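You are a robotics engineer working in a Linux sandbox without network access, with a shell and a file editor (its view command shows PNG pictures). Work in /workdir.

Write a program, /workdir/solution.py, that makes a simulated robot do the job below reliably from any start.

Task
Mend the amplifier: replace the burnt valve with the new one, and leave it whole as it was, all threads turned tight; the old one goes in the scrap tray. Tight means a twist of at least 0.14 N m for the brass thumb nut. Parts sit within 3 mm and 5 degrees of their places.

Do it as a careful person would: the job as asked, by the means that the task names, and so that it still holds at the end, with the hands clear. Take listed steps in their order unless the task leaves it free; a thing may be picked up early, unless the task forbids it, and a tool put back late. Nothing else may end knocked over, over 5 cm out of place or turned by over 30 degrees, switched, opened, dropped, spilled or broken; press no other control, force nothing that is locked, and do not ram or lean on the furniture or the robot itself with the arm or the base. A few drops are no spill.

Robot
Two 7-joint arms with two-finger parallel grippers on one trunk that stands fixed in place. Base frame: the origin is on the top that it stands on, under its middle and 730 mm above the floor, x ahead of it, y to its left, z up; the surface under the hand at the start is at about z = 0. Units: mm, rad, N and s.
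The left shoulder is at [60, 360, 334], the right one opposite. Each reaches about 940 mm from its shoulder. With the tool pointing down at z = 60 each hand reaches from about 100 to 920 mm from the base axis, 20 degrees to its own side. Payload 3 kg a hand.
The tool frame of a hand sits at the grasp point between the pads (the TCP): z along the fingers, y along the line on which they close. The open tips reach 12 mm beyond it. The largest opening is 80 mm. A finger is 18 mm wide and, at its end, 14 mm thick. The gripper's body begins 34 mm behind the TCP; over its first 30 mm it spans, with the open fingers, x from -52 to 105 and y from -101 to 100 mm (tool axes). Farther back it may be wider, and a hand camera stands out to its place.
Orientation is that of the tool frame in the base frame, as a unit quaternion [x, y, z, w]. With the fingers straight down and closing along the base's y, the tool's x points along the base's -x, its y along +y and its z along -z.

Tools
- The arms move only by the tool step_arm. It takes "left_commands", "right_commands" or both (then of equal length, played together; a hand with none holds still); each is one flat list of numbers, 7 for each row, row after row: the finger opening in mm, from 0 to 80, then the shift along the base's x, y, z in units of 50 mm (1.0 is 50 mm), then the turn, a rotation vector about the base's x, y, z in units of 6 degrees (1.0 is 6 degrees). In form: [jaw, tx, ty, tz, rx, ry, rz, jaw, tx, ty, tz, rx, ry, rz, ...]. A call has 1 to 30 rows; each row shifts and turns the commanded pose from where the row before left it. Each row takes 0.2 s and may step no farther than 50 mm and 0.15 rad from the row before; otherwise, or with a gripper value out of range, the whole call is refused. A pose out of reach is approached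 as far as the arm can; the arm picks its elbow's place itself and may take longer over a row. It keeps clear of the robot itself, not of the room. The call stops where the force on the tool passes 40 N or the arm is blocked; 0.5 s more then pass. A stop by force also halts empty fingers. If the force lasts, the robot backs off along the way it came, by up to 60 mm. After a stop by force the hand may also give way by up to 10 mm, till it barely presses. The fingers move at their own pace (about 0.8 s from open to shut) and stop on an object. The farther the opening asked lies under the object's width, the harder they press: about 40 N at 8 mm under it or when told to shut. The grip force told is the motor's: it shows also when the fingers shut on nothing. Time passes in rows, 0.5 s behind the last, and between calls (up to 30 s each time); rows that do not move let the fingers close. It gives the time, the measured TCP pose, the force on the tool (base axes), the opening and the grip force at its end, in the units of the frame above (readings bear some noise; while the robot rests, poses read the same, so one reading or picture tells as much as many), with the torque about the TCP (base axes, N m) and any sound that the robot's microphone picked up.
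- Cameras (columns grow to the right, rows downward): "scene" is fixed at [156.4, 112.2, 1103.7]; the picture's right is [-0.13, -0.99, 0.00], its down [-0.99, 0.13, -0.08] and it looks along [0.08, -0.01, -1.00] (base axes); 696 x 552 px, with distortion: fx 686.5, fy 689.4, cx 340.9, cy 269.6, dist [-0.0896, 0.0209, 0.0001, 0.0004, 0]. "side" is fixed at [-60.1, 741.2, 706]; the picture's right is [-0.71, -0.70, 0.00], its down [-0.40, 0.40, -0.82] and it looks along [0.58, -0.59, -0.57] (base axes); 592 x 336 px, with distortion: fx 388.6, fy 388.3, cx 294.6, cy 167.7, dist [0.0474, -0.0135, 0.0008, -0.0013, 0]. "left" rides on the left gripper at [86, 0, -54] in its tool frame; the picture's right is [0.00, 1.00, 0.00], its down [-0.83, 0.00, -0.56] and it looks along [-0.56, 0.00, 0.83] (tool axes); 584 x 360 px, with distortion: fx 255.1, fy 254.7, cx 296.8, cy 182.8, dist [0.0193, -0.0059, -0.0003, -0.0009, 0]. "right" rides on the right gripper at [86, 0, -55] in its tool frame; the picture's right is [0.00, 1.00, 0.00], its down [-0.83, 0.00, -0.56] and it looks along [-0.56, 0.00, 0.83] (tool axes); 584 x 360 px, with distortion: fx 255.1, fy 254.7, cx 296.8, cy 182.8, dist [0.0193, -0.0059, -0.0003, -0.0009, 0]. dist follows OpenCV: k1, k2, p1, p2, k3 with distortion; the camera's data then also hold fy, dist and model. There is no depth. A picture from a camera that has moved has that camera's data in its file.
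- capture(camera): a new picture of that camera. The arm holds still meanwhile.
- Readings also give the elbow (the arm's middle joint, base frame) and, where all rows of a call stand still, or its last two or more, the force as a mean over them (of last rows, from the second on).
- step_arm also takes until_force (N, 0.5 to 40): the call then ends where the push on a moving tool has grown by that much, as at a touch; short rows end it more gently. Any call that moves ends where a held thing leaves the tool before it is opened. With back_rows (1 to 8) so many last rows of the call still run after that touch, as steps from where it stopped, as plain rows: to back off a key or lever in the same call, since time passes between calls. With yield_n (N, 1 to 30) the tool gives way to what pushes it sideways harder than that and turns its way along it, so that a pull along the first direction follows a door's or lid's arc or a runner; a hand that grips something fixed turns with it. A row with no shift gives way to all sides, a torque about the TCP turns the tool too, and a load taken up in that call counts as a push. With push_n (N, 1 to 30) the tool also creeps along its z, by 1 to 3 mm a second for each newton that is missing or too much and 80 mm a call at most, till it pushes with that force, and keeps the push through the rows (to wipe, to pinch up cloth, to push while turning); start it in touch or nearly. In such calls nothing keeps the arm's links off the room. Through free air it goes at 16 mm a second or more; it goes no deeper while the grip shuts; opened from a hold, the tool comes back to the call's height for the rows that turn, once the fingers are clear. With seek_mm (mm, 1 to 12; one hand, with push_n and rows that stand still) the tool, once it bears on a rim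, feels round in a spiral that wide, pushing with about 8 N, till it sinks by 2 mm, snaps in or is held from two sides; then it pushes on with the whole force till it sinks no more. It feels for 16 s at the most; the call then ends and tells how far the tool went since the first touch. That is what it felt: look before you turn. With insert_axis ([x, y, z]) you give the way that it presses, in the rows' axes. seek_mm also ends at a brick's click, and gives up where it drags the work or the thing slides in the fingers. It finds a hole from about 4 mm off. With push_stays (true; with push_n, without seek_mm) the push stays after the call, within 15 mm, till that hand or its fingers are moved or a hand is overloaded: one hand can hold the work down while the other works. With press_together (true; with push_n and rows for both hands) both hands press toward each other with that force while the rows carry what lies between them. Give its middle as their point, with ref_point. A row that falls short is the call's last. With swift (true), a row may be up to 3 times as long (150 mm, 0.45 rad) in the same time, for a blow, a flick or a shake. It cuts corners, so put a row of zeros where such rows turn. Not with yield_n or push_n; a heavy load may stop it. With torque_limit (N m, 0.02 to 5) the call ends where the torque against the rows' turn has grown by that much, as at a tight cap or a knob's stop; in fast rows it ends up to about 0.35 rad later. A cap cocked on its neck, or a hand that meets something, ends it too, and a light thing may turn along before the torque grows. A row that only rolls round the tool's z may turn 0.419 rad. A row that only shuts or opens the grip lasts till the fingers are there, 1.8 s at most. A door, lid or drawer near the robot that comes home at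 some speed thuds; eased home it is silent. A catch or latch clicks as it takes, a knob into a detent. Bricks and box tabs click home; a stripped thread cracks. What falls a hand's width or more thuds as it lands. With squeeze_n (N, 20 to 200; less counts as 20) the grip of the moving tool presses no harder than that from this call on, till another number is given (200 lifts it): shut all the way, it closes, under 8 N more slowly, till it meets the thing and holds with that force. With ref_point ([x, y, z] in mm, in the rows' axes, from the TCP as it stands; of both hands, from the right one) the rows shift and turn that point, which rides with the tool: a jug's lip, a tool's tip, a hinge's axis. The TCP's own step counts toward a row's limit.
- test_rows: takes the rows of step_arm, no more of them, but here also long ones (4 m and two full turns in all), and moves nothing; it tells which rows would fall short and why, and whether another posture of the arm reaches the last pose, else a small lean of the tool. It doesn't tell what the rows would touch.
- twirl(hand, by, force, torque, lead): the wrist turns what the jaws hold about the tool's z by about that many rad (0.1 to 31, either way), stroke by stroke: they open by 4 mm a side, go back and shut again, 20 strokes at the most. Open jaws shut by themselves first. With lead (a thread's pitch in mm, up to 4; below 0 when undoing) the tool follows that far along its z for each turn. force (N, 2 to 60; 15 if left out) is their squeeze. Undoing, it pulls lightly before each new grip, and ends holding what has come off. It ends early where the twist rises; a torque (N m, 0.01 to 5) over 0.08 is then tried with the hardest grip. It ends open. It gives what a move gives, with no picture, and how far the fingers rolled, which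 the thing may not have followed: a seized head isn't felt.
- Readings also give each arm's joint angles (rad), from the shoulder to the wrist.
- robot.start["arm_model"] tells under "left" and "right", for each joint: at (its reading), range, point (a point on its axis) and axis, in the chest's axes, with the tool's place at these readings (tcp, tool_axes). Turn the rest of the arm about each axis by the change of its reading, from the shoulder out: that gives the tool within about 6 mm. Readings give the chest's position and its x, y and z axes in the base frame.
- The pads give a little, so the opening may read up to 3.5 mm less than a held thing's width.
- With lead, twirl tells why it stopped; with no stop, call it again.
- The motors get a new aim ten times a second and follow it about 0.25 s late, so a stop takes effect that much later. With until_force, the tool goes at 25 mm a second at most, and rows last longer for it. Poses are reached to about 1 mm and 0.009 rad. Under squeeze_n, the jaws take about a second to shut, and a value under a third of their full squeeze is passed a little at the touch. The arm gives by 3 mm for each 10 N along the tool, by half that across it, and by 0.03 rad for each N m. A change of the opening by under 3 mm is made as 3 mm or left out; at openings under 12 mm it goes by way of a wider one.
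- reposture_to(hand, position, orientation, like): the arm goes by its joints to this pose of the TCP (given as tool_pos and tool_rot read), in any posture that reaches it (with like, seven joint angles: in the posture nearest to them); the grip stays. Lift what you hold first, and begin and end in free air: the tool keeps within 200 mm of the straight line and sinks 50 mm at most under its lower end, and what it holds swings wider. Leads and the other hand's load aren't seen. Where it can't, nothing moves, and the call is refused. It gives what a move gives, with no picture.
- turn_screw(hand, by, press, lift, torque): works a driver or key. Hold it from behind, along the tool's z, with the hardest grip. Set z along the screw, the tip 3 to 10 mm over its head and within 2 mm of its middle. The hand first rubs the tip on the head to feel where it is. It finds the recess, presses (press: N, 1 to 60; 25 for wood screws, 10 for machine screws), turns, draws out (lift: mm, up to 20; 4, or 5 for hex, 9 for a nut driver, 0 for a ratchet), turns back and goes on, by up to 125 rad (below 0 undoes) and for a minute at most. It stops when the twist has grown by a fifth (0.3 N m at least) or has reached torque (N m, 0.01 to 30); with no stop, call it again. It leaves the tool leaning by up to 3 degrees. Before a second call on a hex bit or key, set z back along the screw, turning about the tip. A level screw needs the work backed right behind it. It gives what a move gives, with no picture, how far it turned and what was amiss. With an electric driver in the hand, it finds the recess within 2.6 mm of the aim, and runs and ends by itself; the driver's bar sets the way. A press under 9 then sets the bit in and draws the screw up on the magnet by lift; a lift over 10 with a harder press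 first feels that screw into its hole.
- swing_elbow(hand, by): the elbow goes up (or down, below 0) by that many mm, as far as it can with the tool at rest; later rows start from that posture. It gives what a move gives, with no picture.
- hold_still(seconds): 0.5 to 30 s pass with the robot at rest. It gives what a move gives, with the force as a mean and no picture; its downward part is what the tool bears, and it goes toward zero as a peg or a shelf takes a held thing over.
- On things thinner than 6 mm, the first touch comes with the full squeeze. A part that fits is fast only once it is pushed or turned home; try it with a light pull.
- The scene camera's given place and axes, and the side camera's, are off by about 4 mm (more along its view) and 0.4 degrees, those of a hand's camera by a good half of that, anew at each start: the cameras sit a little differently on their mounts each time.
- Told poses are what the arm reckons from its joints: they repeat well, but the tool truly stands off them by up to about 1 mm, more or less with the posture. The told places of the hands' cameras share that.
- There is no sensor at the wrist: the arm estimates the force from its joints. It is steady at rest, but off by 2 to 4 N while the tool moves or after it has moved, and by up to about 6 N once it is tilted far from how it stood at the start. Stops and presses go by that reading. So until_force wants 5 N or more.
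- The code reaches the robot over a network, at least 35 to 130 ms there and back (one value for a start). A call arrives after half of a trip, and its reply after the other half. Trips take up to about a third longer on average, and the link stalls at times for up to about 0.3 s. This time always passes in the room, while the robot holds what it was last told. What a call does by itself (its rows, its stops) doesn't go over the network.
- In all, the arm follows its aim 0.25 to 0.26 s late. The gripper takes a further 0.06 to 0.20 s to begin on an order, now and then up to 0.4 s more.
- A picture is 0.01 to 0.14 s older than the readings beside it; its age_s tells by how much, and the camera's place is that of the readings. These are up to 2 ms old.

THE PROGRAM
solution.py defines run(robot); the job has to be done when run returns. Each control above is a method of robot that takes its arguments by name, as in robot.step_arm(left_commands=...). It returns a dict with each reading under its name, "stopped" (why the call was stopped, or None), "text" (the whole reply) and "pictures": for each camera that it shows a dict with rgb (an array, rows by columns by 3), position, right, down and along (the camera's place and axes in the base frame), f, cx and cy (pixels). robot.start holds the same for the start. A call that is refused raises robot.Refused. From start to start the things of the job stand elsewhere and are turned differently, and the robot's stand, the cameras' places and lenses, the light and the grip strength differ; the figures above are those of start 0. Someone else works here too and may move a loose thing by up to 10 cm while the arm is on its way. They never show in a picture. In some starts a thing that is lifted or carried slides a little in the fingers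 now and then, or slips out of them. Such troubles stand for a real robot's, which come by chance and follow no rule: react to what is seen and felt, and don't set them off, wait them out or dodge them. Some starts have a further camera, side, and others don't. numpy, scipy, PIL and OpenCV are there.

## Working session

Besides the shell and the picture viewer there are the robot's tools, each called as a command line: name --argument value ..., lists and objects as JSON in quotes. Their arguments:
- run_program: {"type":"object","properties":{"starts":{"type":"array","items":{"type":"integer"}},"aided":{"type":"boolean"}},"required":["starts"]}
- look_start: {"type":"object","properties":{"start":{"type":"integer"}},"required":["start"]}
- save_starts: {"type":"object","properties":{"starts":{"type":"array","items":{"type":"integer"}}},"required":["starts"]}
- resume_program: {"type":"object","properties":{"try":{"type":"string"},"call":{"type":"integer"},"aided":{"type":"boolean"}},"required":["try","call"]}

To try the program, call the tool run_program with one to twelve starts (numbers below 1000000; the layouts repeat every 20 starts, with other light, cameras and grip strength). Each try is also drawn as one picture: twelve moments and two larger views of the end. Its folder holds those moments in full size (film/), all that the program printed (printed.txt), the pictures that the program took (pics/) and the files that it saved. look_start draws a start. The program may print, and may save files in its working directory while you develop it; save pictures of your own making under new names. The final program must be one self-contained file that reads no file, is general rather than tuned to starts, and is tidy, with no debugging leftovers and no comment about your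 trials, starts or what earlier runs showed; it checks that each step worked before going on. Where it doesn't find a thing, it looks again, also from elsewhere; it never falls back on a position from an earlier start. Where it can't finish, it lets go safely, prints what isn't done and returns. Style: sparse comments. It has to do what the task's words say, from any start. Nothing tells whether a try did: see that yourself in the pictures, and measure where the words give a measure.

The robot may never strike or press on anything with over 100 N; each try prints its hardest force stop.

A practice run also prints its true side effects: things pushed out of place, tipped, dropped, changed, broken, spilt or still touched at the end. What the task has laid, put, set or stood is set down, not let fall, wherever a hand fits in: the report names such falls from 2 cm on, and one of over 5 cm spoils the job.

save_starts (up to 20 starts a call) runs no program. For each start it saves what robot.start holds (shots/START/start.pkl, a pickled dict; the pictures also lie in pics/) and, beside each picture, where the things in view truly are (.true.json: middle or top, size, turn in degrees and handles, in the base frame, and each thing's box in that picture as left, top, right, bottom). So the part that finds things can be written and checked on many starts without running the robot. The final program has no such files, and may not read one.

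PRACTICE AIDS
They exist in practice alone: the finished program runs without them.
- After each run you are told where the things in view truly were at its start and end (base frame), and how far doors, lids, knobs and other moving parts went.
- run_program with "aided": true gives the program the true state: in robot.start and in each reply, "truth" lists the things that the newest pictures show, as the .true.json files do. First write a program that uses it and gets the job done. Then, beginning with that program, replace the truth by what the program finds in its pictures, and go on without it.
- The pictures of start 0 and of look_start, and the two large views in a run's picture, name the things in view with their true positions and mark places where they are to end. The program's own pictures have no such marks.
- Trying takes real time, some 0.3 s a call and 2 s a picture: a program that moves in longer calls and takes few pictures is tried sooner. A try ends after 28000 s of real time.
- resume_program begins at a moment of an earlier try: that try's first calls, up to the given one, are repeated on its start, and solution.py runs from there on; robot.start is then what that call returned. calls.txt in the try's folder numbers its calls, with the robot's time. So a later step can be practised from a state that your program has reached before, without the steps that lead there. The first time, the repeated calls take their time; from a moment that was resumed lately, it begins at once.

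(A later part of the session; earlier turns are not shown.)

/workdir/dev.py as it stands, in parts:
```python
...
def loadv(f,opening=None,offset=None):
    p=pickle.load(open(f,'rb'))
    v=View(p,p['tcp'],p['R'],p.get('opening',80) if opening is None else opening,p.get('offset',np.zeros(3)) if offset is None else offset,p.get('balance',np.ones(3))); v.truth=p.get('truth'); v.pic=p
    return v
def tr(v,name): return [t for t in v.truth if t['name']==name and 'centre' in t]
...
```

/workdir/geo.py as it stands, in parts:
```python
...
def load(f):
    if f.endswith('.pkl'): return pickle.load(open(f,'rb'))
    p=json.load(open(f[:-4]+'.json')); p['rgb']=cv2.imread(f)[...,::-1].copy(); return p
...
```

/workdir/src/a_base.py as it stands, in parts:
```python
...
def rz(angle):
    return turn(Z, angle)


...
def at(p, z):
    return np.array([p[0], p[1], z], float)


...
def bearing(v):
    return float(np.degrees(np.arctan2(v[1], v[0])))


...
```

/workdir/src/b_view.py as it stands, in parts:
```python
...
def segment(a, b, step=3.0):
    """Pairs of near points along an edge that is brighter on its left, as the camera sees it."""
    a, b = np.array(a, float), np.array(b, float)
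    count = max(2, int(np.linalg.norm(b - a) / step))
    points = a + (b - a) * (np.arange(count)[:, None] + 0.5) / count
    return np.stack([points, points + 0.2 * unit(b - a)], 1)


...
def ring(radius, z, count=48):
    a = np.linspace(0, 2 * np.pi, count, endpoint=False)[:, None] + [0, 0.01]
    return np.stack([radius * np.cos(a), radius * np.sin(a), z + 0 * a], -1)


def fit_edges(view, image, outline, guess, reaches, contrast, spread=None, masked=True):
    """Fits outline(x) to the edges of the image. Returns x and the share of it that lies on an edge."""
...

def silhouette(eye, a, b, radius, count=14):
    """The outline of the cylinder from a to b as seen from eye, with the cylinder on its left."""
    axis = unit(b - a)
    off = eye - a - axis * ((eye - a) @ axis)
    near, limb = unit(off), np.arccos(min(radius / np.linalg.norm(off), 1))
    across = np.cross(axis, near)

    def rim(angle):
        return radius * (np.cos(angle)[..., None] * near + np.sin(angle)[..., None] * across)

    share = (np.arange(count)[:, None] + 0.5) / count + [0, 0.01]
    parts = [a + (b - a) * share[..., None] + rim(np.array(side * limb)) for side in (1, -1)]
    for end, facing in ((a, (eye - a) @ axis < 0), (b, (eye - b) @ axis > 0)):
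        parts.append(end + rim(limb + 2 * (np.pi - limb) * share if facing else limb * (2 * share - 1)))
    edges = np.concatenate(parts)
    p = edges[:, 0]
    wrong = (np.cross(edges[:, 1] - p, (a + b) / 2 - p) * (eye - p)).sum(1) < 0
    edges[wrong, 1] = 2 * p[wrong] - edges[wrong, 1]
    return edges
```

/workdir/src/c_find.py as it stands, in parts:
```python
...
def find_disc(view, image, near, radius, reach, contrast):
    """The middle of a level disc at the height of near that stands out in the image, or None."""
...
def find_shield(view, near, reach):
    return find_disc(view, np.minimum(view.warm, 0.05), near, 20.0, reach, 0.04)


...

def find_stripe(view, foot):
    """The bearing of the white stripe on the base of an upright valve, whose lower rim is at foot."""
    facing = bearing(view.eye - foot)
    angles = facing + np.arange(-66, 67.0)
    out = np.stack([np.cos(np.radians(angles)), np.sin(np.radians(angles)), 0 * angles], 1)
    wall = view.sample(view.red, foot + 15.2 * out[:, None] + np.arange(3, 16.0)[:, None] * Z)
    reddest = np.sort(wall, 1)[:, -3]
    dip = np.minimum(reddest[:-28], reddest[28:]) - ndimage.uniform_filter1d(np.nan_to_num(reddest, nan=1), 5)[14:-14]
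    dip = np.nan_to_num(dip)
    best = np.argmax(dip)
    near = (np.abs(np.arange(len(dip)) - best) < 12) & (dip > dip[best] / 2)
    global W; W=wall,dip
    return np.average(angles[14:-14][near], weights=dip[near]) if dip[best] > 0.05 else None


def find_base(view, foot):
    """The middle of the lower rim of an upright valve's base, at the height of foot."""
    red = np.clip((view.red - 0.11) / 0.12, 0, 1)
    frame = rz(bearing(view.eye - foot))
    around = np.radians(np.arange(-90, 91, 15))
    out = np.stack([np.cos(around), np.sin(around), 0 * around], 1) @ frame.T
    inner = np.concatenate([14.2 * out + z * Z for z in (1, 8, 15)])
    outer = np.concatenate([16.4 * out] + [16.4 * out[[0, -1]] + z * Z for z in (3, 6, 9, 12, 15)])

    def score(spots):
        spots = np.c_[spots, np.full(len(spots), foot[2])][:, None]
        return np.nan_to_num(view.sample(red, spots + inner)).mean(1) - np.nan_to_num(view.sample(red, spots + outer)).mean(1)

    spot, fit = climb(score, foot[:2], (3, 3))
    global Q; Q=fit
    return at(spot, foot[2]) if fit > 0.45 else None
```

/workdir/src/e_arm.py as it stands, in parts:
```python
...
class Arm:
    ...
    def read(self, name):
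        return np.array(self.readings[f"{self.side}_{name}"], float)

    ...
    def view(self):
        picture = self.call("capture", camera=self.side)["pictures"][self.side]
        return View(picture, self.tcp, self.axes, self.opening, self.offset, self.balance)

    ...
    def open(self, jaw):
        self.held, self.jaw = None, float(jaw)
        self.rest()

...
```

View /workdir/v/m.png

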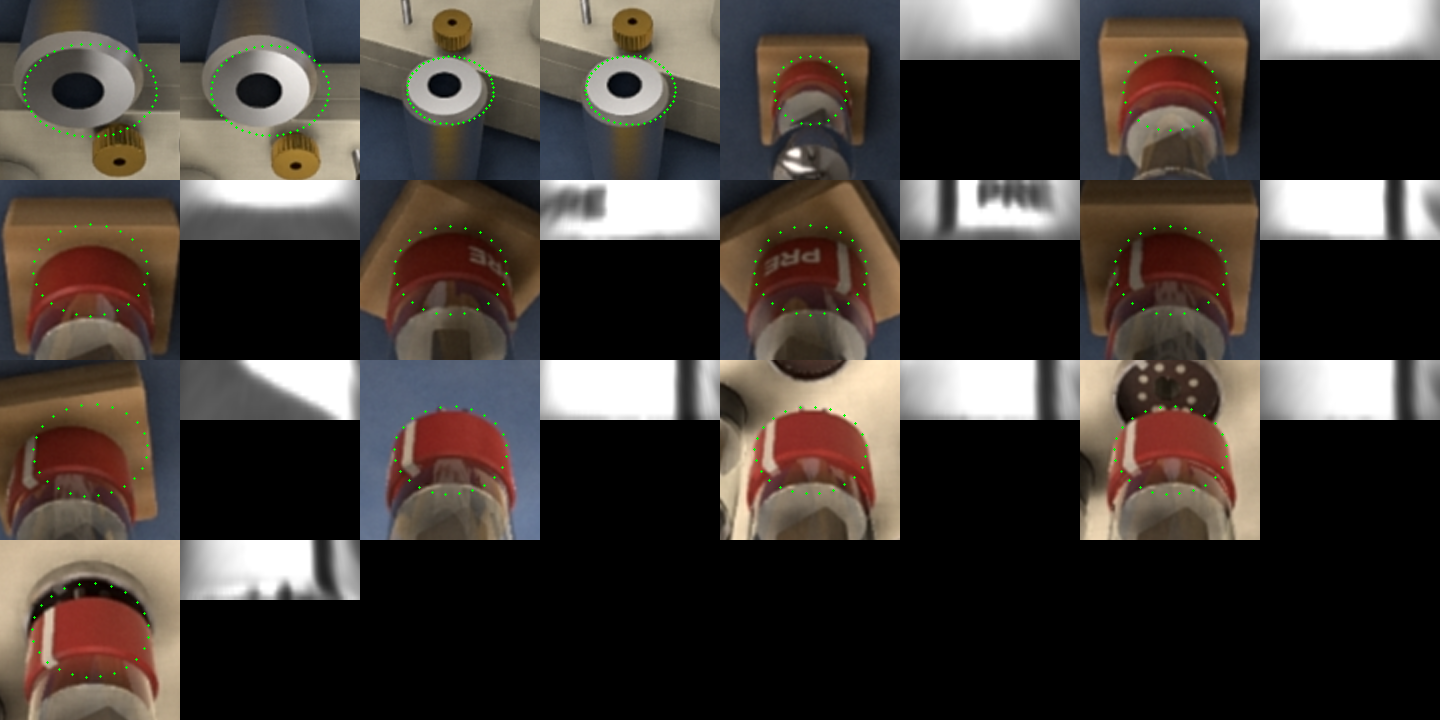

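```bash
cd /workdir && python - <<'EOF'
s=open('src/c_find.py').read()
s=s.replace("    global W; W=wall,dip\n","")
s=s[:s.index('def find_base')]+'''def find_base(view, foot):
    """The middle of the lower rim of an upright valve's base, at the height of foot."""
    rim = ring(15.2, 0)
    edges = np.concatenate([rim[rim[:, 0, 0] > 0], segment((-2, -15.2, 17), (-2, -15.2, 1), 1.5), segment((-2, 15.2, 1), (-2, 15.2, 17), 1.5)])
    edges = edges @ rz(bearing(view.eye - foot)).T
    x, share = fit_edges(view, np.maximum(view.red, 0.14), lambda x: edges + at(x, foot[2]), foot[:2], (12, 6, 3, 2), 0.03)
    return at(x, foot[2]) if share > 0.5 else None


'''
s=s.replace('''    return find_disc(view, np.minimum(view.warm, 0.05), near, 20.0, reach, 0.04)
''','''    return find_disc(view, 4 * np.abs(view.warm) - view.light, near, 8.0, reach, 0.35)
''')
s=s.replace('''def find_stripe''','''def find_socket(view, near):
    return find_disc(view, -view.light, near, 16.5, 8, 0.15)


def find_stripe''')
open('src/c_find.py','w').write(s)
s=open('src/b_view.py').read()
open('src/b_view.py','w').write(s[:s.index('def silhouette')])
EOF
cat > t.py <<'EOF'
from dev import *
for f in ('015_start0/s2','022_start0/s0','015_start0/t0','015_start0/t3'):
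    v=loadv(f'runs/{f}.pkl',56); c=np.array(tr(v,'valve shield')[0]['centre']); p=find_shield(v,at(c,86),100); print(f,p,c)
for f in ('015_start0/k0','015_start0/k1','018_start0/g4'):
    v=loadv(f'runs/{f}.pkl',80); print(f,[find_socket(v,np.array([352,181,z])) for z in (62.,66.)])
for f in ('017_start0/i4','017_start0/i5','017_start0/i6','017_start0/i7-60','017_start0/i7-120','017_start0/i7-180','018_start0/g0','018_start0/g2','018_start0/g4','018_start0/g5','018_start0/k'):
    v=loadv(f'runs/{f}.pkl',60 if '017' in f else 27); T=tr(v,'new valve')[0]; c=np.array(T['centre']); foot=find_base(v,c-28*Z)
    if foot is None: print(f,None); continue
    print(f,foot-c,find_stripe(v,foot),T['yaw']-90,c-v.tcp)
import pickle
S=[pickle.load(open(f'shots/{k}/start.pkl','rb')) for k in range(20)]
print(np.array([s['left_tool_pos']+s['right_tool_pos'] for s in S]).round(0).T)
EOF
python t.py; grep -v "^T " runs/017_start0/printed.txt | cut -c1-150 | head -30; grep -h "^offset\|move" runs/019_start0/printed.txt | cut -c1-130 | head -24
```

```text
015_start0/s2 [402.79 -60.56  86.  ] [399. -59.  48.]
022_start0/s0 [402.92 -60.35  86.  ] [399. -59.  48.]
015_start0/t0 [395.55 -57.7   86.  ] [399. -59.  48.]
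015_start0/t3 [395.63 -57.63  86.  ] [399. -59.  48.]
015_start0/k0 [array([352.61, 178.11,  62.  ]), array([352.29, 178.17,  66.  ])]
015_start0/k1 [array([347.57, 176.67,  62.  ]), array([345.09, 176.59,  66.  ])]
018_start0/g4 [array([356.49, 178.91,  62.  ]), array([354.95, 180.19,  66.  ])]
017_start0/i4 [  2.73   0.79 -28.  ] None 30.0 [  -0.6   -0.2 -118. ]
017_start0/i5 [  3.15   0.65 -28.  ] None 30.0 [ -0.7   0.  -58.4]
017_start0/i6 [  3.51   0.63 -28.  ] None 30.0 [ -0.4   0.4 -27.5]
017_start0/i7-60 None
017_start0/i7-120 [  0.48  -3.07 -28.  ] 25.446324164425853 30.0 [ -0.4   0.8 -26.8]
017_start0/i7-180 None
018_start0/g0 [ -2.13  -0.96 -28.  ] 35.92074506617642 30.0 [ -0.9  -0.6 -26.8]
018_start0/g2 [ -2.3  -1.  -28. ] 34.40053570227736 29.0 [ -0.2   0.4 -26.4]
018_start0/g4 [  3.43  -2.3  -28.  ] 182.73493473720526 -181.0 [  0.    1.2 -27.1]
018_start0/g5 None
018_start0/k [ -0.26   1.31 -28.  ] 182.38953966529593 -182.0 [ -2.5   2.2 -25.8]
[[ 555.  565.  581.  603.  459.  497.  600.  591.  607.  504.  504.  491.  487.  557.  627.  468.  514.  488.  504.  540.]
 [ 409.  316.  333.  165.  267.  230.  159.  369.  254.  311.  310.  284.  252.  350.  260.  304.  246.  310.  411.  348.]
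 [ 364.  353.  391.  391.  425.  431.  356.  418.  434.  355.  374.  459.  367.  386.  396.  438.  364.  411.  399.  448.]
 [ 568.  576.  529.  604.  606.  473.  503.  606.  584.  482.  530.  556.  570.  648.  506.  565.  555.  482.  600.  562.]
 [-106. -151. -125. -301. -132. -110. -208. -138. -283.  -63. -190. -186. -216. -221. -204. -161. -240.  -48. -130. -185.]
 [ 406.  365.  426.  390.  421.  456.  354.  440.  385.  411.  383.  399.  354.  440.  435.  393.  365.  392.  452.  460.]]
[66.1, 589.0, 567.1]
301.4 l move cmd [425.25 378.03  90.  ] at [425.2 378.7  89.4] rerr 0.23 F [1.4, -0.7, 0.7] T [0.34, 0.14, 0.0] op 26.7 26.9 j [ 1.31 -0.81 -1.82  2.8
offset (0, 0)
304.2 l move cmd [425.25 378.03  64.4 ] at [425.  378.4  64.4] rerr 0.32 F [1.5, -2.4, 1.7] T [0.4, 0.16, -0.04] op 26.7 27.5 j [ 1.4  -0.87 -1.94  2.
offset (1.5, 0)
308.2 l move cmd [426.75 378.03  64.4 ] at [426.1 378.2  64.4] rerr 0.32 F [0.9, -1.5, -0.3] T [0.24, -0.03, 0.04] op 26.7 27.5 j [ 1.4  -0.88 -1.94  
offset (-1.5, 0)
312.1 l move cmd [423.75 378.03  64.3 ] at [423.7 378.7  64.3] rerr 0.32 F [0.9, 0.0, -0.4] T [0.11, 0.0, -0.1] op 26.7 27.2 j [ 1.39 -0.88 -1.94  2.8
offset (0, 1.5)
316.1 l move cmd [425.25 379.53  64.3 ] at [424.7 379.5  64.3] rerr 0.32 F [0.4, -3.7, 0.8] T [0.33, -0.01, 0.07] op 26.7 27.3 j [ 1.39 -0.88 -1.94  2
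offset (0, -1.5)
320.0 l move cmd [425.25 376.53  64.3 ] at [424.7 376.5  64.3] rerr 0.39 F [-0.9, -3.3, -0.2] T [0.39, -0.09, 0.08] op 26.7 27.5 j [ 1.4  -0.88 -1.95 
offset (3, 0)
324.0 l move cmd [428.25 378.03  64.3 ] at [428.  378.3  64.3] rerr 0.39 F [1.0, -1.2, 0.5] T [0.28, -0.03, -0.03] op 26.7 27.6 j [ 1.4  -0.88 -1.95  
offset (0, 3)
328.0 l move cmd [425.25 381.03  64.3 ] at [425.2 381.4  64.3] rerr 0.32 F [3.4, -1.9, 0.0] T [0.27, 0.18, -0.18] op 26.7 27.4 j [ 1.38 -0.88 -1.95  2
offset (0, 0)
332.0 l move cmd [425.25 378.03  64.3 ] at [424.9 377.6  64.3] rerr 0.39 F [2.1, -0.9, -0.5] T [0.18, 0.14, -0.16] op 26.7 27.1 j [ 1.39 -0.89 -1.96  
348.2 l still cmd [427. 375.  79.] at [426.8 374.5  79.1] rerr 0.50 F [-1.0, -1.7, -2.4] T [0.15, -0.05, 0.05] op 59.6 0.1 j [-0.36  0.1   0.29  2.82 
361.3 l move cmd [353.6 180.2 134. ] at [353.5 179.6 133.4] rerr 0.16 F [2.6, -1.8, -1.1] T [0.14, 0.32, 0.12] op 26.2 39.8 j [-0.
offset (0, 0) 0
362.7 l move cmd [353.6 180.2 127.5] at [353.6 179.7 127.5] rerr 0.23 F [0.3, 0.0, -1.4] T [0.01, 0.16, 0.07] op 26.2 40.0 j [-0.5
363.6 l move cmd [353.6 180.2 134. ] at [353.9 179.9 134.2] rerr 0.23 F [0.0, -2.3, -2.9] T [0.33, 0.0, 0.0] op 26.2 40.4 j [-0.52
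364.6 l move cmd [353.6 180.2 134. ] at [353.7 179.8 134.2] rerr 0.35 F [-0.8, -1.7, -1.3] T [0.33, 0.02, 0.01] op 26.2 40.2 j [-0
offset (0, 0) 10
366.1 l move cmd [353.6 180.2 126.7] at [353.1 180.  126.7] rerr 0.23 F [1.1, -2.3, -0.8] T [0.35, 0.06, 0.01] op 26.2 40.1 j [-0.
367.0 l move cmd [353.6 180.2 134. ] at [353.2 180.  133.7] rerr 0.35 F [0.4, -1.5, -2.5] T [0.18, 0.08, -0.11] op 26.2 40.1 j [-0
367.9 l move cmd [353.6 180.2 134. ] at [353.7 180.  133.9] rerr 0.28 F [-1.0, -1.1, -1.9] T [0.12, -0.03, 0.09] op 26.2 39.4 j [-
offset (0, 0) 20
369.5 l move cmd [353.6 180.2 126.3] at [353.7 180.1 126.3] rerr 0.43 F [0.3, -1.3, -2.3] T [0.29, 0.15, 0.11] op 26.2 40.0 j [-0.
370.4 l move cmd [353.6 180.2 134. ] at [353.5 180.3 133.7] rerr 0.40 F [0.6, -1.4, -3.5] T [0.15, 0.25, -0.12] op 26.2 39.8 j [-0
371.6 l move cmd [353.6 180.2 134. ] at [353.8 180.  133.8] rerr 0.25 F [-0.7, -1.0, -2.5] T [0.2, 0.01, 0.01] op 26.2 39.9 j [-0.
offset (0, 0) 0
372.8 l move cmd [353.6 180.2 131.5] at [353.9 179.8 131.5] rerr 0.40 F [-0.9, -0.5, -2.3] T [0.12, -0.08, -0.02] op 26.2 39.7 j [
373.6 l move cmd [353.6 180.2 130. ] at [354.1 180.  130.5] rerr 0.33 F [-0.3, -0.8, -2.1] T [0.16, -0.03, 0.02] op 26.2 39.7 j [-
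374.4 l move cmd [353.6 180.2 128.5] at [353.8 180.  128.3] rerr 0.31 F [-0.4, -2.3, -0.2] T [0.3, 0.01, 0.05] op 26.2 40.0 j [-0.
375.1 l move cmd [353.6 180.2 127. ] at [353.8 180.  127.2] rerr 0.31 F [-0.6, -2.3, 0.3] T [0.26, 0.02, 0.06] op 26.2 39.8 j [-0.
375.9 l move cmd [353.6 180.2 125.5] at [353.9 179.8 125.6] rerr 0.33 F [-2.6, -4.9, 5.2] T [0.23, 0.26, 0.0] op 26.2 39.7 j [-0.5
376.7 l move cmd [353.6 180.2 124. ] at [353.8 179.7 124.5] rerr 0.33 F [-1.2, -2.2, 2.0] T [0.2, 0.09, -0.03] op 26.2 39.9 j [-0.
377.4 l move cmd [353.6 180.2 122.5] at [353.7 179.5 123.5] rerr 0.33 F [-2.8, -1.6, 3.3] T [0.17, 0.04, 0.0] op 26.2 40.5 j [-0.5
```

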